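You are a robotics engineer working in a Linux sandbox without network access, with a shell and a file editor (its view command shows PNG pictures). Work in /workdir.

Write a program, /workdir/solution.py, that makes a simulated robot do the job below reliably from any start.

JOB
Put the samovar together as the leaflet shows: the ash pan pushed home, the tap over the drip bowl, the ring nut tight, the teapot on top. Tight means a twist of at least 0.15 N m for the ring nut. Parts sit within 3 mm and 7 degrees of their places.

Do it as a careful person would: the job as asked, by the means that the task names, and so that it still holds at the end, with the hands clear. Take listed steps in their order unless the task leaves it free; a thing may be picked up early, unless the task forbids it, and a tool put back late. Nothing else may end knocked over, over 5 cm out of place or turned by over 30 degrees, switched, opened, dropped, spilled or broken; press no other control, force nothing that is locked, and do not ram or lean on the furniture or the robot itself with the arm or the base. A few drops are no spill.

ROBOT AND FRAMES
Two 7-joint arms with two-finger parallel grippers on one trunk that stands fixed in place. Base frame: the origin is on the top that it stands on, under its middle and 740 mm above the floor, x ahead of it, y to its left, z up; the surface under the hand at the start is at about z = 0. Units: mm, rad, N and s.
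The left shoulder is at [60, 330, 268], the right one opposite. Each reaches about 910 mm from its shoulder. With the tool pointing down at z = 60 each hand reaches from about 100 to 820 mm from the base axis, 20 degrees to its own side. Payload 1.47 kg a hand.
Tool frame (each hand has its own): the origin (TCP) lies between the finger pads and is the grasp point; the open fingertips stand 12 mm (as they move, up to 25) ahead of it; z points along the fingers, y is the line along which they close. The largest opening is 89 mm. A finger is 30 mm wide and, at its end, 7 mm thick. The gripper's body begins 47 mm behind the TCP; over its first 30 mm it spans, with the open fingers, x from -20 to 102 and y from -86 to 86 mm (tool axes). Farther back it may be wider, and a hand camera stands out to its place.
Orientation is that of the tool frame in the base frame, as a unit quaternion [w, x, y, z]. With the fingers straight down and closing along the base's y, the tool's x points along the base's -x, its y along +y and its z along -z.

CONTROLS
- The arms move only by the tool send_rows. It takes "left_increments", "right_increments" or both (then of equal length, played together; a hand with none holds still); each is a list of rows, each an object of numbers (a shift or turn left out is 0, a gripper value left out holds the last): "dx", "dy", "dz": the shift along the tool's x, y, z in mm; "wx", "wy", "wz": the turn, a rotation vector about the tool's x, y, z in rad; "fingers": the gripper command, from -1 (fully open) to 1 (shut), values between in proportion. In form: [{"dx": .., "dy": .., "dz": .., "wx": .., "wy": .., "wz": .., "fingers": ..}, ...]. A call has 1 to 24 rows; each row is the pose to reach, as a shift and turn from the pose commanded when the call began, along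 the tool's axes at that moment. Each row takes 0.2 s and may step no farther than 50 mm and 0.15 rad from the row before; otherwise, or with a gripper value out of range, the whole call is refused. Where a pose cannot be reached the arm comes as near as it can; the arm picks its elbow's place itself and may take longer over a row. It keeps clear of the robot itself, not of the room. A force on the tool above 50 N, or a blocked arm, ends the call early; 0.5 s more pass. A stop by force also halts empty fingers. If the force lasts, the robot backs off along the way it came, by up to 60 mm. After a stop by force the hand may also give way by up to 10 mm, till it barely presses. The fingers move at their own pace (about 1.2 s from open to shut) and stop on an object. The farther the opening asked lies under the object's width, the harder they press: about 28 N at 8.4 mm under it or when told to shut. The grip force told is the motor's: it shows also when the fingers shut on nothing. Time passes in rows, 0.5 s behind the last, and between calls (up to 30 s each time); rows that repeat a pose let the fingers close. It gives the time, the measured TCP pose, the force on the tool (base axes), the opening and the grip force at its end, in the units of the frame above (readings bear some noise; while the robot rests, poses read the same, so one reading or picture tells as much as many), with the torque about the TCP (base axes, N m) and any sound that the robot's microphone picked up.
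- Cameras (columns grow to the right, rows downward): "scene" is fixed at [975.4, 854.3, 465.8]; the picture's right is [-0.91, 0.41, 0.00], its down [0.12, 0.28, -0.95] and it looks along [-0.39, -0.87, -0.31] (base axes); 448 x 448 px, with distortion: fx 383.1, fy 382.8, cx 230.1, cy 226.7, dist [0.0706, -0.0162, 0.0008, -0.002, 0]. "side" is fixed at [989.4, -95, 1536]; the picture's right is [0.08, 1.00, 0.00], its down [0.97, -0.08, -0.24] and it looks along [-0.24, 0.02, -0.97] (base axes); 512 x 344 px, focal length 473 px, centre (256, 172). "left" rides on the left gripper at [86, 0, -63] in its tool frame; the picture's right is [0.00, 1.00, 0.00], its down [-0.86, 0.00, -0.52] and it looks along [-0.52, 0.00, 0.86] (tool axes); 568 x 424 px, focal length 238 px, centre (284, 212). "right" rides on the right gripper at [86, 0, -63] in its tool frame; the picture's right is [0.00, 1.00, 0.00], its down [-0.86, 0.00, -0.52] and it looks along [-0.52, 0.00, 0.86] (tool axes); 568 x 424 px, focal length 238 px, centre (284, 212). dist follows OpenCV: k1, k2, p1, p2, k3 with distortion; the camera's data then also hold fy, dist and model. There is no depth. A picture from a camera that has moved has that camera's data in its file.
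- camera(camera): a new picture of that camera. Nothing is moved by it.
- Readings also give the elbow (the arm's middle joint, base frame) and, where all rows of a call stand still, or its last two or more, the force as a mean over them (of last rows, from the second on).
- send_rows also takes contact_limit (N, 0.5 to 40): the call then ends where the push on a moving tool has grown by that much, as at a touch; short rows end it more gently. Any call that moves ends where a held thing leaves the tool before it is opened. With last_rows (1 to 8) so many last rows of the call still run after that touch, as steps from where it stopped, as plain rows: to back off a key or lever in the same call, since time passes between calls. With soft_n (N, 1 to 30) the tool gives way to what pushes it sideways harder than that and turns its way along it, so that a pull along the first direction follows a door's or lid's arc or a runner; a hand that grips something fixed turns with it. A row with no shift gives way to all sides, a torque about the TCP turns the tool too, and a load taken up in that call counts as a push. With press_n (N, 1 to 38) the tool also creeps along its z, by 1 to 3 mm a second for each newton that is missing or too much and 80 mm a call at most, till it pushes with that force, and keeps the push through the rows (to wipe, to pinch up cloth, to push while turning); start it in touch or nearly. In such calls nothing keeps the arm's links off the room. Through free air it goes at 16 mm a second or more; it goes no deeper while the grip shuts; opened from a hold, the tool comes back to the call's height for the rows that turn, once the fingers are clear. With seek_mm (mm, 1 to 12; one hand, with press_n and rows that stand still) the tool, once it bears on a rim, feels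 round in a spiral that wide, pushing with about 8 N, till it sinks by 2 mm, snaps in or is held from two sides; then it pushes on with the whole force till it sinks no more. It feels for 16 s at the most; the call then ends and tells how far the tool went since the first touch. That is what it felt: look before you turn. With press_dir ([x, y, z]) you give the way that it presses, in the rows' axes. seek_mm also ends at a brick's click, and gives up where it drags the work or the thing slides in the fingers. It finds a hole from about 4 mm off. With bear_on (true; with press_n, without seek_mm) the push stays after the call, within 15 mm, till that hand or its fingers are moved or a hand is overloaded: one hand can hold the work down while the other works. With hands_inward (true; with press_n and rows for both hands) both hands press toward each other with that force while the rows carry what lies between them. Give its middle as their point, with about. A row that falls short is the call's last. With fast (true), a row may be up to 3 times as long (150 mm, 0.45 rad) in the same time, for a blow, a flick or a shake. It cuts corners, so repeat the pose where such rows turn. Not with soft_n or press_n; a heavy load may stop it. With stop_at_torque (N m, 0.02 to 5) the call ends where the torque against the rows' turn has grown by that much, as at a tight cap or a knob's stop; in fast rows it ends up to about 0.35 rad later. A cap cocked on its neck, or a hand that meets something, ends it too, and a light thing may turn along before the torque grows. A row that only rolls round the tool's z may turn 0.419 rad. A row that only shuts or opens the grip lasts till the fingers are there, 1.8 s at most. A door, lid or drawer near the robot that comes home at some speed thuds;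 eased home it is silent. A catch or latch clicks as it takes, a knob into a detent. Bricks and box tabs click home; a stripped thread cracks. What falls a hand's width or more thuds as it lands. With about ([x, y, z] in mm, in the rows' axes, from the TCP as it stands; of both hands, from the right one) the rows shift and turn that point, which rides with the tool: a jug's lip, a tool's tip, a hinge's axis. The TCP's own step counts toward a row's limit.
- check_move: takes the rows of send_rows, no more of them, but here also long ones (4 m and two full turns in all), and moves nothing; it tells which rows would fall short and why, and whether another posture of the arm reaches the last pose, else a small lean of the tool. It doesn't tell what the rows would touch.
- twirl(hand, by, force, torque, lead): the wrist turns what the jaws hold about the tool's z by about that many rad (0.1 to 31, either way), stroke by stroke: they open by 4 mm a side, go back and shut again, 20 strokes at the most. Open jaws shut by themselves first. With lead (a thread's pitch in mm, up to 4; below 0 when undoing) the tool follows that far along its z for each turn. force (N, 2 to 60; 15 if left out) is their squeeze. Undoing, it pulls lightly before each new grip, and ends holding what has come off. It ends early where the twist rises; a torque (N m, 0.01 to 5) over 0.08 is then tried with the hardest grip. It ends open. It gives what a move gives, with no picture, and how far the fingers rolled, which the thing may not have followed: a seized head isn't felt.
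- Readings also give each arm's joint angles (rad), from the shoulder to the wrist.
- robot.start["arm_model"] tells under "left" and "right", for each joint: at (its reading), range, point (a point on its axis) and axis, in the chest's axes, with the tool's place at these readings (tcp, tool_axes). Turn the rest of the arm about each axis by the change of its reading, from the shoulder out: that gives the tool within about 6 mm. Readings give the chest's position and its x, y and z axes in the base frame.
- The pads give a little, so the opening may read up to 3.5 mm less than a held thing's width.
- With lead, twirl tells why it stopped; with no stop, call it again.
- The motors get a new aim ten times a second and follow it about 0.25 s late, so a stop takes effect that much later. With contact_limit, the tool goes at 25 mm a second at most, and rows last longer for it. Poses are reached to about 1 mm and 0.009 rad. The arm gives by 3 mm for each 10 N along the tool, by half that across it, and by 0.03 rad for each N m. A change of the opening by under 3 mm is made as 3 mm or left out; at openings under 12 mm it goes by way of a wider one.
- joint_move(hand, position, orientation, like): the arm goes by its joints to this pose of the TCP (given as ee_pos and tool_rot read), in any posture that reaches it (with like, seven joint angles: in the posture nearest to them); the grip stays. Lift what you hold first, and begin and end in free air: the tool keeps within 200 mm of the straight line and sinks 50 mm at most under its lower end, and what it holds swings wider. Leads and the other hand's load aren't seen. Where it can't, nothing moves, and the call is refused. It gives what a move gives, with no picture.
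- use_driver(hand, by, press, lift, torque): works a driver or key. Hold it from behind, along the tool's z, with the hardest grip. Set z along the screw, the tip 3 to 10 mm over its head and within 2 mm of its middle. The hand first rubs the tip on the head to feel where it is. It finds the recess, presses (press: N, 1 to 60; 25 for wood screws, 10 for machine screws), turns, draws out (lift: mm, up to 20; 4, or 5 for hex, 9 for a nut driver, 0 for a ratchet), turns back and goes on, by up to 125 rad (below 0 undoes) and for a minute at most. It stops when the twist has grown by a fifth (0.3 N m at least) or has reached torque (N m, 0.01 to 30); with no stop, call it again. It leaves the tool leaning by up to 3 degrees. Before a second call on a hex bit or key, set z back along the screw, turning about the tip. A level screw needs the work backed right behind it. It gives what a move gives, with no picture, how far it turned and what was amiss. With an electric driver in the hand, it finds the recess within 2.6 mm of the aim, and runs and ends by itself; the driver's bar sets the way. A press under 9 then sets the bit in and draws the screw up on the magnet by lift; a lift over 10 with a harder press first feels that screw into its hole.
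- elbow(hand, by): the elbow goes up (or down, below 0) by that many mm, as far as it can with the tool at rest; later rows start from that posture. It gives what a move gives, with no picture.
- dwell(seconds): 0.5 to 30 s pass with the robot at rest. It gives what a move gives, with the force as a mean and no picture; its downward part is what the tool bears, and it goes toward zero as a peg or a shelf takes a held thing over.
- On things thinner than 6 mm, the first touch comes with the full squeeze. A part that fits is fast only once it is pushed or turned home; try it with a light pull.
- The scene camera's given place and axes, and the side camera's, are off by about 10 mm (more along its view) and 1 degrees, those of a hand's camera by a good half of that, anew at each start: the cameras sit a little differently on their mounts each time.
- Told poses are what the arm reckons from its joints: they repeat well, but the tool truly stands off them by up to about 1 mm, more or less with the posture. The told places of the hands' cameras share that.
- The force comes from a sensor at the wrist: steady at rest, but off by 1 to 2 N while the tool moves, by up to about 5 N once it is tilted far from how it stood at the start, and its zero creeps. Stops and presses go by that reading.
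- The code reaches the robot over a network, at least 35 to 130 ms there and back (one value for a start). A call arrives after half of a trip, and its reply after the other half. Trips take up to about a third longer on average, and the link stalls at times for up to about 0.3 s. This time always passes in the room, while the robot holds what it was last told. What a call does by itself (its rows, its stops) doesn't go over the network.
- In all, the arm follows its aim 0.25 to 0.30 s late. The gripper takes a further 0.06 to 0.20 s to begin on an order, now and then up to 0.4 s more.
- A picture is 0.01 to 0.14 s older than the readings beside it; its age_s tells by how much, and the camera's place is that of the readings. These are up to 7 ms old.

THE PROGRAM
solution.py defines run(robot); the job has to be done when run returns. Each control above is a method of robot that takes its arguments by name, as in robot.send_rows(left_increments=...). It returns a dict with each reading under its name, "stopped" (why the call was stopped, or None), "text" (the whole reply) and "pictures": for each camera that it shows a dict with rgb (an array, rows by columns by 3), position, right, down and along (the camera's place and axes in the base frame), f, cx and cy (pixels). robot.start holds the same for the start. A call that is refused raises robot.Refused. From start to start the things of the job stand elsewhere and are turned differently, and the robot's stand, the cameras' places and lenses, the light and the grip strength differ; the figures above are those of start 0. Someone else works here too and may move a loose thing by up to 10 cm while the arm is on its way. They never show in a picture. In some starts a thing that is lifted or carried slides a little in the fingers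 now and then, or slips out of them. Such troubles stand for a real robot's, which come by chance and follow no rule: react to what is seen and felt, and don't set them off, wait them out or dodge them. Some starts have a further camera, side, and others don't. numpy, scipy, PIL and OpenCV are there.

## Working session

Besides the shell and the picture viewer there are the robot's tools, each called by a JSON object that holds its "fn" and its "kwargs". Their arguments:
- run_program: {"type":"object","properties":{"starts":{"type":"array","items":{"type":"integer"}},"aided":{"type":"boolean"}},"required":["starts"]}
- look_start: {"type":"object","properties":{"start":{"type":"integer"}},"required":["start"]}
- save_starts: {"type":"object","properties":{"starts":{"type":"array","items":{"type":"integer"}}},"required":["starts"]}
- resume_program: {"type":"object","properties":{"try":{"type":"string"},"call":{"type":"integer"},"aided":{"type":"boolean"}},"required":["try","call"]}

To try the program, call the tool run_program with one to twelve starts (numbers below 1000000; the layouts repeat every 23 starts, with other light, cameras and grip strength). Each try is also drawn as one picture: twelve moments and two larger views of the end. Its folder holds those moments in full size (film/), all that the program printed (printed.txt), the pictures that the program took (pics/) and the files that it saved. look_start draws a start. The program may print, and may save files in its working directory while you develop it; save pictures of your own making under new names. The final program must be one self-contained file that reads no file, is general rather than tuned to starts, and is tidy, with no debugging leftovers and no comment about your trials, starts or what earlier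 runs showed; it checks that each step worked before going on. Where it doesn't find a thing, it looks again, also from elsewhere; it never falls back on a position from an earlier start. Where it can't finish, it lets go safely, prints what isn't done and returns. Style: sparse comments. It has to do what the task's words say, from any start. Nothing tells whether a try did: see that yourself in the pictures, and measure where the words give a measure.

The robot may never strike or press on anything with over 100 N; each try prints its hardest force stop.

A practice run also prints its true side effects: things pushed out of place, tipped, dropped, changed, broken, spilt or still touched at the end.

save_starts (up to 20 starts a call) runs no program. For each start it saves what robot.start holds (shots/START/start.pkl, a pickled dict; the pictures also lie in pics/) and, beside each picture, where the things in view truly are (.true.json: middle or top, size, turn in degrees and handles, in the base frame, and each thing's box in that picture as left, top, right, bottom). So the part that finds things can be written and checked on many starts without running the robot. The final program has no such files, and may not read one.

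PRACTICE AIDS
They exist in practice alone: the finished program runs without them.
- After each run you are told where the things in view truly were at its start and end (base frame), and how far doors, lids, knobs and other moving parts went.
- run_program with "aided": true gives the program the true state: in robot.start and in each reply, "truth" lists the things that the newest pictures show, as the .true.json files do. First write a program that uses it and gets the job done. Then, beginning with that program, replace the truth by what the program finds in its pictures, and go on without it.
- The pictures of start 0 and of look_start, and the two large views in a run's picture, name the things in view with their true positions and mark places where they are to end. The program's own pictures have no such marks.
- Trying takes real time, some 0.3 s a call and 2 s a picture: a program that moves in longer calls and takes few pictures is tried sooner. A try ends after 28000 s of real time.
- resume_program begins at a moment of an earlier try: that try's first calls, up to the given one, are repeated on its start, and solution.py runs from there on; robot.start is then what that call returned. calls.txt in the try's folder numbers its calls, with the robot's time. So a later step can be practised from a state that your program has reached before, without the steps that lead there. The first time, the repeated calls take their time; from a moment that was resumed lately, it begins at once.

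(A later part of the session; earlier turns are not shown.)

{"fn": "run_program", "kwargs": {"starts": [2070,2071,2073,2075,2077,2079,2080,2084,2088,2089,2090,2092], "aided": true}}

```text
start 2070: the program ran to its end; ended at 1508 s after 531 calls; force stops 0; side effects: none; picture: runs/010_start2070/film.png
truly, at the start (base frame, mm): samovar base middle [593.0, -75.0, 140.0], turned 90.0 degrees; ash pan middle [595.0, 87.0, 29.0], turned 90.0 degrees; drip bowl middle [730.0, 218.0, 28.0], turned -70.0 degrees; sealing ring middle [747.0, -180.0, 16.0], turned 61.0 degrees; samovar tank middle [513.0, -290.0, 71.0], turned 90.0 degrees; tap key middle [705.0, -465.0, 38.0], turned -162.0 degrees; tank lid middle [433.0, 291.0, 27.0], turned 82.0 degrees; samovar crown middle [511.0, -458.0, 32.0], turned 16.0 degrees; small teapot middle [432.0, 124.0, 45.0], turned -89.0 degrees; tea infuser middle [735.0, 129.0, 35.0], turned 125.0 degrees; teapot lid middle [621.0, 184.0, 34.0], turned -75.0 degrees; ring nut middle [756.0, -412.0, 18.0], turned -93.0 degrees; turkish delight box middle [286.0, 210.0, 11.0], turned -174.0 degrees; dried mint box middle [280.0, 310.0, 9.0], turned 175.0 degrees; samovar leaflet middle [284.0, -314.0, 133.0], turned 95.0 degrees; fruit leather pack middle [155.0, 230.0, 9.0], turned 172.0 degrees
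truly, at the end (base frame, mm): samovar base middle [592.0, -76.0, 140.0], turned 91.0 degrees; ash pan middle [550.0, -57.0, 37.0], turned 91.0 degrees; drip bowl middle [653.0, -75.0, 36.0], turned -107.0 degrees; sealing ring middle [549.0, -72.0, 262.0], turned 72.0 degrees; samovar tank middle [513.0, -290.0, 71.0], turned 90.0 degrees; tap key middle [705.0, -465.0, 38.0], turned -162.0 degrees; tank lid middle [433.0, 291.0, 27.0], turned 82.0 degrees; samovar crown middle [511.0, -458.0, 32.0], turned 16.0 degrees; small teapot middle [432.0, 124.0, 45.0], turned -89.0 degrees; tea infuser middle [735.0, 129.0, 35.0], turned 125.0 degrees; teapot lid middle [621.0, 184.0, 34.0], turned -75.0 degrees; ring nut middle [757.0, -412.0, 17.0], turned -93.0 degrees
Stopped: the sealing ring was not found. Not done: sealing ring, samovar tank, tap key, tank lid, ring nut, crown, teapot, infuser, teapot lid.

start 2071: the simulator could not run this start; take another

start 2073: the program ran to its end; ended at 1430 s after 451 calls; force stops 0; side effects: none; picture: runs/010_start2073/film.png
truly, at the start (base frame, mm): samovar base middle [594.0, -135.0, 140.0], turned 90.0 degrees; ash pan middle [605.0, 6.0, 29.0], turned 104.0 degrees; drip bowl middle [738.0, 43.0, 28.0], turned 66.0 degrees; sealing ring middle [671.0, -268.0, 16.0], turned 11.0 degrees; samovar tank middle [514.0, -350.0, 71.0], turned 90.0 degrees; tap key middle [726.0, -115.0, 38.0], turned -66.0 degrees; tank lid middle [489.0, 268.0, 27.0], turned 69.0 degrees; samovar crown middle [535.0, -603.0, 20.0], turned -71.0 degrees; small teapot middle [482.0, 51.0, 45.0], turned 90.0 degrees; tea infuser middle [653.0, 202.0, 35.0], turned 6.0 degrees; teapot lid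 middle [761.0, 208.0, 28.0], turned 161.0 degrees; ring nut middle [741.0, -421.0, 21.0], turned 66.0 degrees; turkish delight box middle [286.0, 160.0, 11.0], turned -174.0 degrees; dried mint box middle [280.0, 260.0, 9.0], turned 175.0 degrees; samovar leaflet middle [255.0, -368.0, 133.0], turned 95.0 degrees; fruit leather pack middle [155.0, 180.0, 9.0], turned 172.0 degrees
truly, at the end (base frame, mm): samovar base middle [594.0, -135.0, 140.0], turned 90.0 degrees; ash pan middle [551.0, -115.0, 37.0], turned 90.0 degrees; drip bowl middle [656.0, -135.0, 36.0], turned 176.0 degrees; sealing ring middle [551.0, -135.0, 96.0], turned 52.0 degrees; samovar tank middle [574.0, -134.0, 159.0], turned 92.0 degrees; tap key middle [651.0, -131.0, 149.0], turned -88.0 degrees; tank lid middle [551.0, -135.0, 227.0], turned 92.0 degrees; samovar crown middle [551.0, -135.0, 272.0], turned -22.0 degrees; small teapot middle [549.0, -134.0, 317.0], turned 90.0 degrees; tea infuser middle [549.0, -135.0, 337.0], turned -3.0 degrees; teapot lid middle [549.0, -135.0, 375.0], turned 119.0 degrees; ring nut middle [552.0, -135.0, 243.0], turned 86.0 degrees; samovar leaflet middle [255.0, -368.0, 133.0], turned 95.0 degrees

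start 2075: the program ran to its end; ended at 1341 s after 455 calls; force stops 0; side effects: none; picture: runs/010_start2075/film.png
truly, at the start (base frame, mm): samovar base middle [592.0, 175.0, 140.0], turned 90.0 degrees; ash pan middle [610.0, 336.0, 29.0], turned -29.0 degrees; drip bowl middle [756.0, 251.0, 24.0], turned -7.0 degrees; sealing ring middle [741.0, -77.0, 16.0], turned 58.0 degrees; samovar tank middle [513.0, -40.0, 71.0], turned 90.0 degrees; tap key middle [664.0, -15.0, 38.0], turned -176.0 degrees; tank lid middle [455.0, 545.0, 27.0], turned -77.0 degrees; samovar crown middle [519.0, -223.0, 32.0], turned 58.0 degrees; small teapot middle [480.0, 361.0, 45.0], turned 90.0 degrees; tea infuser middle [728.0, 455.0, 35.0], turned 27.0 degrees; teapot lid middle [716.0, 571.0, 34.0], turned -30.0 degrees; ring nut middle [700.0, -215.0, 21.0], turned 136.0 degrees; samovar leaflet middle [236.0, -51.0, 133.0], turned 98.0 degrees; turkish delight box middle [286.0, 460.0, 11.0], turned -174.0 degrees; dried mint box middle [280.0, 560.0, 9.0], turned 175.0 degrees
truly, at the end (base frame, mm): samovar base middle [592.0, 175.0, 140.0], turned 90.0 degrees; ash pan middle [551.0, 195.0, 37.0], turned 90.0 degrees; drip bowl middle [654.0, 175.0, 36.0], turned -96.0 degrees; sealing ring middle [550.0, 175.0, 96.0], turned 106.0 degrees; samovar tank middle [572.0, 175.0, 159.0], turned 91.0 degrees; tap key middle [650.0, 177.0, 149.0], turned -88.0 degrees; tank lid middle [550.0, 175.0, 227.0], turned -89.0 degrees; samovar crown middle [550.0, 175.0, 272.0], turned 92.0 degrees; small teapot middle [550.0, 176.0, 317.0], turned 91.0 degrees; tea infuser middle [550.0, 176.0, 337.0], turned 11.0 degrees; teapot lid middle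 [551.0, 176.0, 375.0], turned -72.0 degrees; ring nut middle [550.0, 175.0, 243.0], turned 158.0 degrees
truly, parts that move: big cooker oven dial turns from 0 (shut) to 260 (open) degrees: 0 at the start, 0 to 0 on the way, 0 at the end

start 2077: the program ran to its end; ended at 1445 s after 590 calls; force stops 0; side effects: none; picture: runs/010_start2077/film.png
truly, at the start (base frame, mm): samovar base middle [593.0, -125.0, 140.0], turned 90.0 degrees; ash pan middle [595.0, 37.0, 29.0], turned 90.0 degrees; drip bowl middle [755.0, 29.0, 24.0], turned -117.0 degrees; sealing ring middle [749.0, -219.0, 15.0], turned 51.0 degrees; samovar tank middle [513.0, -340.0, 71.0], turned 90.0 degrees; tap key middle [468.0, -188.0, 38.0], turned -144.0 degrees; tank lid middle [546.0, 274.0, 27.0], turned -159.0 degrees; samovar crown middle [479.0, -527.0, 32.0], turned 30.0 degrees; small teapot middle [480.0, 61.0, 45.0], turned 90.0 degrees; tea infuser middle [707.0, 135.0, 35.0], turned 18.0 degrees; teapot lid middle [676.0, 292.0, 34.0], turned -163.0 degrees; ring nut middle [686.0, -469.0, 21.0], turned 176.0 degrees; turkish delight box middle [286.0, 160.0, 11.0], turned -174.0 degrees; samovar leaflet middle [253.0, -379.0, 133.0], turned 80.0 degrees; dried mint box middle [280.0, 260.0, 9.0], turned 175.0 degrees; fruit leather pack middle [155.0, 180.0, 9.0], turned 172.0 degrees
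truly, at the end (base frame, mm): samovar base middle [593.0, -125.0, 140.0], turned 90.0 degrees; ash pan middle [550.0, -105.0, 37.0], turned 90.0 degrees; drip bowl middle [655.0, -124.0, 36.0], turned -108.0 degrees; sealing ring middle [550.0, -124.0, 96.0], turned 59.0 degrees; samovar tank middle [572.0, -125.0, 159.0], turned 90.0 degrees; tap key middle [650.0, -126.0, 149.0], turned -90.0 degrees; tank lid middle [551.0, -125.0, 227.0], turned -90.0 degrees; samovar crown middle [551.0, -124.0, 272.0], turned 86.0 degrees; small teapot middle [550.0, -123.0, 317.0], turned 89.0 degrees; tea infuser middle [550.0, -123.0, 337.0], turned 43.0 degrees; teapot lid middle [549.0, -124.0, 375.0], turned -126.0 degrees; ring nut middle [550.0, -125.0, 243.0], turned -172.0 degrees; samovar leaflet middle [267.0, -389.0, 133.0], turned 79.0 degrees
truly, parts that move: big cooker oven dial turns from 0 (shut) to 260 (open) degrees: 0 at the start, 0 to 0 on the way, 0 at the end

start 2079: the program ran to its end; ended at 863 s after 196 calls; force stops 0; side effects: none; picture: runs/010_start2079/film.png
truly, at the start (base frame, mm): samovar base middle [593.0, -175.0, 140.0], turned 90.0 degrees; ash pan middle [595.0, -13.0, 29.0], turned 90.0 degrees; drip bowl middle [426.0, -165.0, 28.0], turned 49.0 degrees; sealing ring middle [750.0, -156.0, 14.0], turned -126.0 degrees; samovar tank middle [566.0, -391.0, 71.0], turned -13.0 degrees; tap key middle [720.0, -394.0, 38.0], turned -97.0 degrees; tank lid middle [433.0, 238.0, 23.0], turned 21.0 degrees; samovar crown middle [522.0, -632.0, 20.0], turned 133.0 degrees; small teapot middle [438.0, 29.0, 45.0], turned -4.0 degrees; tea infuser middle [725.0, 126.0, 35.0], turned 72.0 degrees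; teapot lid middle [606.0, 130.0, 34.0], turned -166.0 degrees; ring nut middle [699.0, -578.0, 21.0], turned 134.0 degrees; samovar board middle [580.0, -175.0, 14.0], turned 90.0 degrees; samovar leaflet middle [312.0, -492.0, 81.0], turned 82.0 degrees; turkish delight box middle [286.0, 110.0, 11.0], turned -174.0 degrees; dried mint box middle [280.0, 210.0, 9.0], turned 175.0 degrees
truly, at the end (base frame, mm): samovar base middle [593.0, -175.0, 140.0], turned 90.0 degrees; ash pan middle [550.0, -155.0, 37.0], turned 90.0 degrees; drip bowl middle [655.0, -175.0, 36.0], turned 19.0 degrees; sealing ring middle [550.0, -175.0, 96.0], turned -152.0 degrees; samovar tank middle [573.0, -174.0, 159.0], turned 90.0 degrees; tap key middle [720.0, -394.0, 38.0], turned -97.0 degrees; tank lid middle [433.0, 239.0, 23.0], turned 21.0 degrees; samovar crown middle [522.0, -632.0, 20.0], turned 133.0 degrees; small teapot middle [438.0, 29.0, 45.0], turned -4.0 degrees; tea infuser middle [725.0, 126.0, 35.0], turned 72.0 degrees; teapot lid middle [606.0, 130.0, 34.0], turned -166.0 degrees; ring nut middle [699.0, -578.0, 21.0], turned 134.0 degrees; samovar leaflet middle [314.0, -493.0, 81.0], turned 83.0 degrees
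Stopped: the arm was stopped on its way. Not done: tap key, tank lid, ring nut, crown, teapot, infuser, teapot lid.

start 2080: the program ran to its end; ended at 1201 s after 401 calls; force stops 0; side effects: none; picture: runs/010_start2080/film.png
truly, at the start (base frame, mm): samovar base middle [543.0, -175.0, 140.0], turned 90.0 degrees; ash pan middle [558.0, -33.0, 29.0], turned -180.0 degrees; drip bowl middle [677.0, -6.0, 28.0], turned -124.0 degrees; sealing ring middle [701.0, -172.0, 14.0], turned -57.0 degrees; samovar tank middle [463.0, -390.0, 71.0], turned 90.0 degrees; tap key middle [621.0, -585.0, 38.0], turned -6.0 degrees; tank lid middle [385.0, 222.0, 25.0], turned -157.0 degrees; samovar crown middle [523.0, -639.0, 20.0], turned -114.0 degrees; small teapot middle [414.0, -7.0, 45.0], turned -179.0 degrees; tea infuser middle [671.0, 106.0, 35.0], turned 134.0 degrees; teapot lid middle [554.0, 123.0, 34.0], turned 153.0 degrees; ring nut middle [682.0, -413.0, 21.0], turned 43.0 degrees; samovar board middle [530.0, -175.0, 14.0], turned 90.0 degrees; samovar leaflet middle [260.0, -435.0, 133.0], turned 90.0 degrees; turkish delight box middle [236.0, 110.0, 11.0], turned -174.0 degrees; dried mint box middle [230.0, 210.0, 9.0], turned 175.0 degrees
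truly, at the end (base frame, mm): samovar base middle [543.0, -175.0, 140.0], turned 90.0 degrees; ash pan middle [499.0, -156.0, 37.0], turned 90.0 degrees; drip bowl middle [605.0, -176.0, 36.0], turned 124.0 degrees; sealing ring middle [499.0, -175.0, 96.0], turned -55.0 degrees; samovar tank middle [522.0, -174.0, 159.0], turned 91.0 degrees; tap key middle [599.0, -172.0, 149.0], turned -87.0 degrees; tank lid middle [500.0, -176.0, 227.0], turned 92.0 degrees; samovar crown middle [499.0, -175.0, 272.0], turned -15.0 degrees; small teapot middle [499.0, -175.0, 317.0], turned 91.0 degrees; tea infuser middle [499.0, -176.0, 337.0], turned 121.0 degrees; teapot lid middle [499.0, -177.0, 375.0], turned 133.0 degrees; ring nut middle [500.0, -176.0, 243.0], turned 78.0 degrees; samovar leaflet middle [252.0, -431.0, 133.0], turned 93.0 degrees
truly, parts that move: big cooker oven dial turns from 0 (shut) to 260 (open) degrees: 0 at the start, 0 to 0 on the way, 0 at the end

start 2084: the program ran to its end; ended at 933 s after 223 calls; force stops 0; side effects: none; picture: runs/010_start2084/film.png
truly, at the start (base frame, mm): samovar base middle [503.0, -83.0, 140.0], turned -82.0 degrees; ash pan middle [584.0, 79.0, 29.0], turned 12.0 degrees; drip bowl middle [707.0, 101.0, 24.0], turned 31.0 degrees; sealing ring middle [670.0, -239.0, 16.0], turned 161.0 degrees; samovar tank middle [463.0, -290.0, 71.0], turned 90.0 degrees; tap key middle [652.0, -322.0, 38.0], turned 149.0 degrees; tank lid middle [403.0, 273.0, 27.0], turned -11.0 degrees; samovar crown middle [530.0, -526.0, 26.0], turned 74.0 degrees; small teapot middle [414.0, 124.0, 45.0], turned 178.0 degrees; tea infuser middle [580.0, 205.0, 35.0], turned 90.0 degrees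; teapot lid middle [643.0, 283.0, 34.0], turned -143.0 degrees; ring nut middle [690.0, -453.0, 21.0], turned 104.0 degrees; samovar leaflet middle [234.0, -317.0, 133.0], turned 90.0 degrees; turkish delight box middle [236.0, 210.0, 11.0], turned -174.0 degrees; dried mint box middle [230.0, 310.0, 9.0], turned 175.0 degrees; fruit leather pack middle [105.0, 230.0, 9.0], turned 172.0 degrees
truly, at the end (base frame, mm): samovar base middle [503.0, -83.0, 140.0], turned -83.0 degrees; ash pan middle [589.0, 97.0, 29.0], turned -180.0 degrees; drip bowl middle [707.0, 101.0, 24.0], turned 30.0 degrees; sealing ring middle [670.0, -239.0, 16.0], turned 161.0 degrees; samovar tank middle [463.0, -290.0, 71.0], turned 90.0 degrees; tap key middle [652.0, -322.0, 38.0], turned 149.0 degrees; tank lid middle [403.0, 273.0, 27.0], turned -11.0 degrees; samovar crown middle [530.0, -526.0, 26.0], turned 74.0 degrees; small teapot middle [414.0, 124.0, 45.0], turned 178.0 degrees; tea infuser middle [580.0, 205.0, 35.0], turned 90.0 degrees; teapot lid middle [643.0, 283.0, 34.0], turned -144.0 degrees; ring nut middle [690.0, -453.0, 21.0], turned 104.0 degrees
truly, parts that move: big cooker oven dial turns from 0 (shut) to 260 (open) degrees: 0 at the start, 0 to 0 on the way, 0 at the end
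Stopped: no clear way for the arm. Not done: ash pan, drip bowl, sealing ring, samovar tank, tap key, tank lid, ring nut, crown, teapot, infuser, teapot lid.

start 2088: the program ran to its end; ended at 1539 s after 580 calls; force stops 0; side effects: none; picture: runs/010_start2088/film.png
truly, at the start (base frame, mm): samovar base middle [697.0, -205.0, 140.0], turned -1.0 degrees; ash pan middle [595.0, 37.0, 29.0], turned 90.0 degrees; drip bowl middle [731.0, 254.0, 28.0], turned -129.0 degrees; sealing ring middle [421.0, -117.0, 16.0], turned 11.0 degrees; samovar tank middle [513.0, -340.0, 71.0], turned 90.0 degrees; tap key middle [640.0, -374.0, 38.0], turned 94.0 degrees; tank lid middle [490.0, 230.0, 27.0], turned 90.0 degrees; samovar crown middle [525.0, -551.0, 32.0], turned 133.0 degrees; small teapot middle [489.0, 20.0, 45.0], turned 93.0 degrees; tea infuser middle [676.0, -10.0, 35.0], turned -92.0 degrees; teapot lid middle [707.0, 164.0, 34.0], turned 9.0 degrees; ring nut middle [741.0, -370.0, 21.0], turned 38.0 degrees; samovar leaflet middle [263.0, -353.0, 133.0], turned 90.0 degrees; turkish delight box middle [286.0, 160.0, 11.0], turned -174.0 degrees; samovar board middle [580.0, -125.0, 14.0], turned 90.0 degrees; dried mint box middle [280.0, 260.0, 9.0], turned 175.0 degrees
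truly, at the end (base frame, mm): samovar base middle [635.0, -180.0, 140.0], turned -120.0 degrees; ash pan middle [661.0, -219.0, 37.0], turned -120.0 degrees; drip bowl middle [581.0, -150.0, 36.0], turned 169.0 degrees; sealing ring middle [670.0, -201.0, 96.0], turned 21.0 degrees; samovar tank middle [652.0, -190.0, 159.0], turned -121.0 degrees; tap key middle [586.0, -150.0, 149.0], turned 59.0 degrees; tank lid middle [672.0, -202.0, 227.0], turned 58.0 degrees; samovar crown middle [671.0, -202.0, 272.0], turned -158.0 degrees; small teapot middle [672.0, -201.0, 317.0], turned -120.0 degrees; tea infuser middle [673.0, -200.0, 337.0], turned -88.0 degrees; teapot lid middle [674.0, -200.0, 375.0], turned -10.0 degrees; ring nut middle [671.0, -202.0, 243.0], turned 78.0 degrees

start 2089: the simulator could not run this start; take another

start 2090: the program ran to its end; ended at 1331 s after 425 calls; force stops 0; side effects: none; picture: runs/010_start2090/film.png
truly, at the start (base frame, mm): samovar base middle [480.0, -59.0, 140.0], turned 89.0 degrees; ash pan middle [545.0, 87.0, 29.0], turned 90.0 degrees; drip bowl middle [672.0, 44.0, 28.0], turned -23.0 degrees; sealing ring middle [701.0, -179.0, 14.0], turned -116.0 degrees; samovar tank middle [495.0, -284.0, 71.0], turned 92.0 degrees; tap key middle [701.0, -109.0, 26.0], turned -146.0 degrees; tank lid middle [440.0, 280.0, 27.0], turned 90.0 degrees; samovar crown middle [521.0, -495.0, 32.0], turned -1.0 degrees; small teapot middle [446.0, 123.0, 45.0], turned 92.0 degrees; tea infuser middle [687.0, 170.0, 35.0], turned -87.0 degrees; teapot lid middle [610.0, 338.0, 34.0], turned -93.0 degrees; ring nut middle [699.0, -466.0, 20.0], turned 70.0 degrees; turkish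 delight box middle [236.0, 210.0, 11.0], turned -174.0 degrees; samovar leaflet middle [231.0, -317.0, 133.0], turned 93.0 degrees; dried mint box middle [230.0, 310.0, 9.0], turned 175.0 degrees; fruit leather pack middle [105.0, 230.0, 9.0], turned 172.0 degrees
truly, at the end (base frame, mm): samovar base middle [480.0, -60.0, 140.0], turned 89.0 degrees; ash pan middle [439.0, -39.0, 37.0], turned 89.0 degrees; drip bowl middle [542.0, -60.0, 36.0], turned -120.0 degrees; sealing ring middle [438.0, -59.0, 96.0], turned -88.0 degrees; samovar tank middle [460.0, -59.0, 159.0], turned 90.0 degrees; tap key middle [538.0, -58.0, 149.0], turned -87.0 degrees; tank lid middle [438.0, -59.0, 227.0], turned 91.0 degrees; samovar crown middle [438.0, -59.0, 272.0], turned 51.0 degrees; small teapot middle [437.0, -59.0, 317.0], turned 90.0 degrees; tea infuser middle [437.0, -59.0, 337.0], turned -115.0 degrees; teapot lid middle [437.0, -59.0, 375.0], turned -166.0 degrees; ring nut middle [437.0, -59.0, 243.0], turned 81.0 degrees
truly, parts that move: big cooker oven dial turns from 0 (shut) to 260 (open) degrees: 0 at the start, 0 to 0 on the way, 0 at the end

start 2092: the program ran to its end; ended at 1340 s after 449 calls; force stops 0; side effects: none; picture: runs/010_start2092/film.png
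truly, at the start (base frame, mm): samovar base middle [598.0, -121.0, 140.0], turned 91.0 degrees; ash pan middle [623.0, 28.0, 29.0], turned 137.0 degrees; drip bowl middle [636.0, 248.0, 28.0], turned 13.0 degrees; sealing ring middle [721.0, -239.0, 16.0], turned -9.0 degrees; samovar tank middle [520.0, -337.0, 71.0], turned 91.0 degrees; tap key middle [749.0, -338.0, 38.0], turned 123.0 degrees; tank lid middle [455.0, 237.0, 27.0], turned 76.0 degrees; samovar crown middle [580.0, -591.0, 20.0], turned 3.0 degrees; small teapot middle [445.0, 54.0, 45.0], turned 29.0 degrees; tea infuser middle [605.0, 150.0, 35.0], turned -179.0 degrees; teapot lid middle [762.0, 137.0, 28.0], turned -143.0 degrees; ring nut middle [681.0, -508.0, 21.0], turned 78.0 degrees; turkish delight box middle [286.0, 160.0, 11.0], turned -174.0 degrees; dried mint box middle [280.0, 260.0, 9.0], turned 175.0 degrees; fruit leather pack middle [155.0, 180.0, 9.0], turned 172.0 degrees; samovar leaflet middle [256.0, -383.0, 133.0], turned 100.0 degrees
truly, at the end (base frame, mm): samovar base middle [597.0, -121.0, 140.0], turned 90.0 degrees; ash pan middle [555.0, -102.0, 37.0], turned 90.0 degrees; drip bowl middle [659.0, -121.0, 36.0], turned 63.0 degrees; sealing ring middle [555.0, -122.0, 96.0], turned -4.0 degrees; samovar tank middle [577.0, -121.0, 159.0], turned 90.0 degrees; tap key middle [655.0, -122.0, 149.0], turned 86.0 degrees; tank lid middle [555.0, -122.0, 227.0], turned 90.0 degrees; samovar crown middle [554.0, -121.0, 272.0], turned 53.0 degrees; small teapot middle [556.0, -120.0, 317.0], turned 90.0 degrees; tea infuser middle [555.0, -122.0, 337.0], turned 152.0 degrees; teapot lid middle [556.0, -121.0, 375.0], turned 179.0 degrees; ring nut middle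 [555.0, -122.0, 243.0], turned 114.0 degrees; samovar leaflet middle [258.0, -383.0, 133.0], turned 100.0 degrees
```

```bash
cd /workdir; for r in runs/010_*; do echo "== $r $(tail -1 $r/log.txt | cut -c1-600)"; done; grep -h "found leaflet\|NONE" runs/010_*/log.txt | cut -c1-120 | head -24
```

```text
== runs/010_start2070 1508s#531 END ['103:the ash pan will not go in', '115:the ash pan is not where it was', '136:no clear way for the arm', '276:the sealing ring will not go in', '326:the sealing ring was not found', '360:the sealing ring was not found', '394:the sealing ring was not found', '428:the sealing ring was not found', '462:the sealing ring was not found', '496:the sealing ring was not found', '530:the sealing ring was not found']
== runs/010_start2071 695s#107    l send_ [ 0.2 -0.   0. ] {'contact_limit': 8} at [549.7  13.5  75. ] F [-0.1 -0.6 -0.8] w 15.7 25.8   
== runs/010_start2073 1430s#451 END ['252:the grip missed the ring nut', '256:the ring nut is not where it was', '260:no clear way for the arm', '281:the ring nut slipped out']
== runs/010_start2075 1341s#455 END ['49:no clear way for the arm', '245:the ring nut has moved', '253:the ring nut has moved', '261:the ring nut has moved', '335:the teapot is not where it was', '425:the teapot lid has moved']
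== runs/010_start2077 1445s#590 END ['174:the drip bowl will not go in', '197:the drip bowl slipped out', '280:the samovar tank cannot be put with this grip', '387:the ring nut is not where it was', '479:the teapot slipped out']
== runs/010_start2079 863s#196 END ['137:the fingers met something at the samovar tank', '146:the fingers met something at the samovar tank', '155:the fingers met something at the samovar tank', '188:the arm was stopped on its way', '189:the arm was stopped on its way', '190:the arm was stopped on its way', '191:the arm was stopped on its way', '192:the arm was stopped on its way', '193:the arm was stopped on its way', '194:the arm was stopped on its way', '195:the arm was stopped on its way']
== runs/010_start2080 1201s#401 END None
== runs/010_start2084 933s#223 END ['74:no clear way for the arm', '94:no clear way for the arm', '114:no clear way for the arm', '134:no clear way for the arm', '154:no clear way for the arm', '174:no clear way for the arm', '194:no clear way for the arm', '214:no clear way for the arm']
== runs/010_start2088 1539s#580 END ['52:the samovar base slipped out', '397:the ring nut slipped out']
== runs/010_start2089 616s#114 set_down right (real 13096 cpu 1339)
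== runs/010_start2090 1331s#425 END ['98:the drip bowl has moved', '230:the tank lid slipped out']
== runs/010_start2092 1340s#449 END ['73:the drip bowl has moved', '315:the teapot slipped out', '336:the teapot has shifted in the fingers']
49s#35    found leaflet [ 281.8 -313.9    1.4] yaw 5 tilt 0 err [-3.1 -0.2  0.9] tilt 0.4/0 yaw -0.3
980s#291    find sealing ring NONE
1028s#326    found leaflet [ 281.8 -313.9    1.4] yaw 5 tilt 0 err [-3.1 -0.2  0.9] tilt 0.4/0 yaw -0.3
1028s#326    found sealing ring NONE
1101s#360    found leaflet [ 281.8 -313.9    1.4] yaw 5 tilt 0 err [-3.1 -0.2  0.9] tilt 0.4/0 yaw -0.3
1101s#360    found sealing ring NONE
1174s#394    found leaflet [ 281.8 -313.9    1.4] yaw 5 tilt 0 err [-3.1 -0.2  0.9] tilt 0.4/0 yaw -0.3
1174s#394    found sealing ring NONE
1250s#428    found leaflet [ 281.8 -313.9    1.4] yaw 5 tilt 0 err [-3.1 -0.2  0.9] tilt 0.4/0 yaw -0.3
1250s#428    found sealing ring NONE
1324s#462    found leaflet [ 281.8 -313.9    1.4] yaw 5 tilt 0 err [-3.1 -0.2  0.9] tilt 0.4/0 yaw -0.3
1324s#462    found sealing ring NONE
1398s#496    found leaflet [ 281.8 -313.9    1.4] yaw 5 tilt 0 err [-3.1 -0.2  0.9] tilt 0.4/0 yaw -0.3
1398s#496    found sealing ring NONE
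1476s#530    found leaflet [ 281.8 -313.9    1.4] yaw 5 tilt 0 err [-3.1 -0.2  0.9] tilt 0.4/0 yaw -0.3
1476s#530    found sealing ring NONE
45s#35    found leaflet [ 256.3 -345.8    1.1] yaw -5 tilt 0 err [-3.1  0.2  0.6] tilt 0.2/0 yaw -0.4
49s#35    found leaflet [ 252.  -367.4    1.1] yaw 5 tilt 0 err [-3.4  0.4  0.6] tilt 0.2/0 yaw -0.1
47s#35    found leaflet [234.2 -50.7   1.6] yaw 7 tilt 0 err [-2.6 -0.2  1.1] tilt 0.4/0 yaw -0.6
45s#35    found leaflet [166.2 -56.7 114.4] yaw 180 tilt 102 err [ 42.7 322.3 -46.8] tilt 102.3/0 yaw -170.2
48s#35    found leaflet NONE
46s#35    found leaflet [ 106.  -428.6  111.4] yaw 177 tilt 101 err [-24.1   5.  -47.9] tilt 101.5/0 yaw 177.1
45s#35    found leaflet [ 104.8 -318.7   82.7] yaw 180 tilt 96 err [  2.6  -2.  -63.8] tilt 95.9/0 yaw 179.9
46s#35    found leaflet [ 260.4 -351.6    1.3] yaw 0 tilt 0 err [-3.3  1.1  0.8] tilt 0.3/0 yaw 0.1
```

```bash
cd /workdir; grep -h "TEXT" runs/010_start2073/log.txt runs/010_start2075/log.txt | cut -c1-700 | head -7; grep -A14 "tighten" runs/010_start2075/log.txt | grep -v TEXT | cut -c1-260 | sed -E "s/ +/ /g" | head -16
```

```text
1193s#317     TEXT [0.07, 0.04, -0.03] 0]] | fingers rolled: 12.008 | strokes: 5
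1229s#318     TEXT [0.07, 0.03, -0.01] 0]] | fingers rolled: 6.283 | strokes: 4 | stopped: the twist at the wrist rose to the torque asked for
1232s#320     TEXT [0.07, 0.07, -0.15] 0]] | stopped in row 3 (right hand): the torque grew by the amount asked; the commanded pose is now the measured one
1066s#292     TEXT [0.0, -0.14, -0.03] 0]] | fingers rolled: 12.008 | strokes: 6
1105s#293     TEXT [-0.04, -0.11, -0.02] 0]] | fingers rolled: 6.632 | strokes: 5 | stopped: the twist at the wrist rose to the torque asked for
1108s#295     TEXT [0.0, -0.08, -0.11] 0]] | stopped in row 2 (left hand): the torque grew by the amount asked; the commanded pose is now the measured one
1001s#285 tighten ring nut (real 13873 cpu 1275)
1004s#286 r joint at [ 310.4 -459.8 517.8] F [ 0. -0.5 -0.1] w 66.0 0.1 qerr 0.01 
1007s#287 l joint at [550.1 175.8 336.9] F [-0.8 0. -0.4] w 24.4 0.0 qerr 0.02 
1009s#288 l send_ [0 0 0] at [549.9 174.6 336.7] F [-1.1 -0.2 -0.4] w 68.0 0.0 
1009s#289 sight m=0.59 [ 0. 0.1 -0. ] yaw 0.2 err [-0.1 0.2 0.4] tilt 0.3/0 yaw 1.0
1013s#290 l send_ [-0.3 0.4 69.9] {'contact_limit': 6} at [549. 175. 267.3] F [-0.8 -0.1 -0.6] w 68.0 0.0 
1016s#291 l send_ [0 0 0] at [549.4 175.3 267.4] F [ 0.5 2.4 -0.1] w 55.6 16.4 
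1066s#292 l twirl {'by': 12, 'force': 20, 'torque': 0.25, 'lead': 3} at [549.7 174.8 263.7] F [-1. 0. -0.6] w 70.0 0.0 
1105s#293 l twirl {'by': 12, 'force': 20, 'torque': 0.25, 'lead': 3} at [550.1 175. 260.9] F [-0.8 0.2 -0.1] w 69.6 0.1 the twist at the wrist rose to the torque asked for 
1107s#294 l send_ [0 0 0] at [550.1 175. 261. ] F [-0.5 0. -0.3] w 54.8 24.7 
1108s#295 l send_ [0 0 0] {'stop_at_torque': 0.2} at [550.1 175. 261. ] F [-0.2 0.1 -0.3] w 54.8 24.9 stopped in row 2 (left hand): the torque grew by the amount asked; the commanded pose is now the measured one 
1109s#296 l send_ [0 0 0] at [550.1 175. 260.9] F [-0.9 0.1 -0.3] w 63.6 0.1 
```

```bash
cd /workdir; grep "(real" runs/010_start2080/log.txt | sed -E 's/samovar //; s/ \(real /|/; s/ cpu /|/; s/\)//' | tr '\n' ';' | cut -c1-3500; echo; free -m; nproc; tail -3 runs/010_start2071/log.txt | cut -c1-200; grep "(real" runs/010_start2071/log.txt | tail -2;  ls -la --time-style=full-iso runs/010_*/log.txt | awk '{print $7,$9}' | cut -c1-8,19- | tr '\n' ' '; cat /sys/fs/cgroup/memory.events /sys/fs/cgroup/memory.peak /sys/fs/cgroup/cpu.max 2>/dev/null
```

```text
0s#0 survey|0|0;46s#35 mount ash pan|1544|202;46s#35 fetch ash pan|1548|204;46s#35 inspect ash pan right|1643|218;113s#43 grasp ash pan right|2211|262;139s#49 insert right|2544|288;191s#55 feed right|3931|430;243s#60 measure ash pan|4263|444;310s#65 mount drip bowl|5636|577;310s#65 fetch drip bowl|5640|578;310s#65 inspect drip bowl right|5642|579;399s#72 grasp drip bowl right|7892|803;457s#78 insert right|8711|871;538s#83 feed right|10199|1005;592s#88 measure drip bowl|10596|1027;657s#92 mount sealing ring|13110|1292;657s#92 fetch sealing ring|13110|1293;657s#92 inspect sealing ring right|13111|1293;667s#99 grasp sealing ring right|13137|1295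;677s#105 insert right|13173|1295;683s#111 feed right|13201|1295;691s#116 measure sealing ring|13228|1295;701s#123 mount tank|13253|1296;701s#123 fetch tank|13254|1297;701s#123 inspect tank right|13254|1297;719s#132 grasp tank right|13294|1299;730s#138 insert right|13329|1299;737s#144 feed right|13349|1299;751s#149 measure tank|13412|1299;754s#153 mount tap key|13422|1300;754s#153 fetch tap key|13422|1300;754s#153 inspect tap key right|13422|1301;766s#160 grasp tap key right|13450|1301;776s#166 insert right|13481|1302;782s#171 feed right|13500|1302;789s#176 measure tap key|13527|1302;793s#180 mount tank lid|13538|1303;793s#180 fetch tank lid|13538|1303;793s#180 inspect tank lid right|13539|1304;819s#199 grasp tank lid right|13598|1306;829s#205 insert right|13626|1306;835s#211 feed right|13647|1307;844s#216 measure tank lid|13688|1307;848s#220 mount ring nut|13698|1308;848s#220 fetch ring nut|13699|1308;848s#220 inspect ring nut right|13700|1309;861s#227 grasp ring nut right|13733|1310;870s#233 insert right|13766|1310;876s#239 feed right|13787|1311;893s#252 tighten ring nut|13858|1312;998s#265 measure ring nut|14356|1313;1001s#269 mount crown|14366|1313;1001s#269 fetch crown|14366|1314;1001s#269 inspect crown right|14367|1315;1015s#276 grasp crown right|14402|1316;1025s#282 insert right|14427|1316;1031s#288 feed right|14448|1317;1039s#293 measure crown|14477|1317;1042s#297 mount teapot|14487|1318;1042s#297 fetch teapot|14487|1318;1042s#297 inspect teapot right|14488|1318;1056s#305 grasp teapot right|14522|1319;1065s#311 insert right|14558|1320;1073s#317 feed right|14591|1322;1081s#322 measure teapot|14616|1322;1085s#326 adjust teapot|14629|1323;1091s#328 grasp teapot right|14641|1323;1099s#332 feed right|14670|1323;1105s#337 measure teapot|14695|1323;1108s#341 mount infuser|14703|1324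;1108s#341 fetch infuser|14704|1325;1108s#341 inspect infuser right|14705|1326;1124s#349 grasp infuser right|14742|1327;1135s#355 insert right|14775|1327;1142s#361 feed right|14803|1328;1151s#366 measure infuser|14831|1328;1154s#370 mount teapot lid|14841|1329;1154s#370 fetch teapot lid|14842|1330;1154s#370 inspect teapot lid right|14843|1331;1171s#379 grasp teapot lid right|14886|1332;1180s#385 insert right|14924|1332;1187s#391 feed right|14953|1333;1195s#396 measure teapot lid|14982|1333;

               total        used        free      shared  buff/cache   available
Mem:            3984         313        3742          13         104        3671
Swap:              0           0           0
2
652s#105 insert left (real 11426 cpu 1141)
686s#106    l joint   at [549.7  13.2  75.4] F [ 0.  -0.9 -0.6] w 15.7 26.5  qerr 0.01  
695s#107    l send_ [ 0.2 -0.   0. ] {'contact_limit': 8} at [549.7  13.5  75. ] F [-0.1 -0.6 -0.8] w 15.7 25.8   
598s#99 grasp ash pan left (real 10174 cpu 1028)
652s#105 insert left (real 11426 cpu 1141)
16:41:59 runs/010_start2070/log.txt 15:40:47 runs/010_start2071/log.txt 16:35:54 runs/010_start2073/log.txt 16:35:10 runs/010_start2075/log.txt 16:47:16 runs/010_start2077/log.txt 16:12:00 runs/010_start2079/log.txt 16:34:23 runs/010_start2080/log.txt 16:13:45 runs/010_start2084/log.txt 16:53:17 runs/010_start2088/log.txt 16:01:52 runs/010_start2089/log.txt 16:32:24 runs/010_start2090/log.txt 16:41:51 runs/010_start2092/log.txt 
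```

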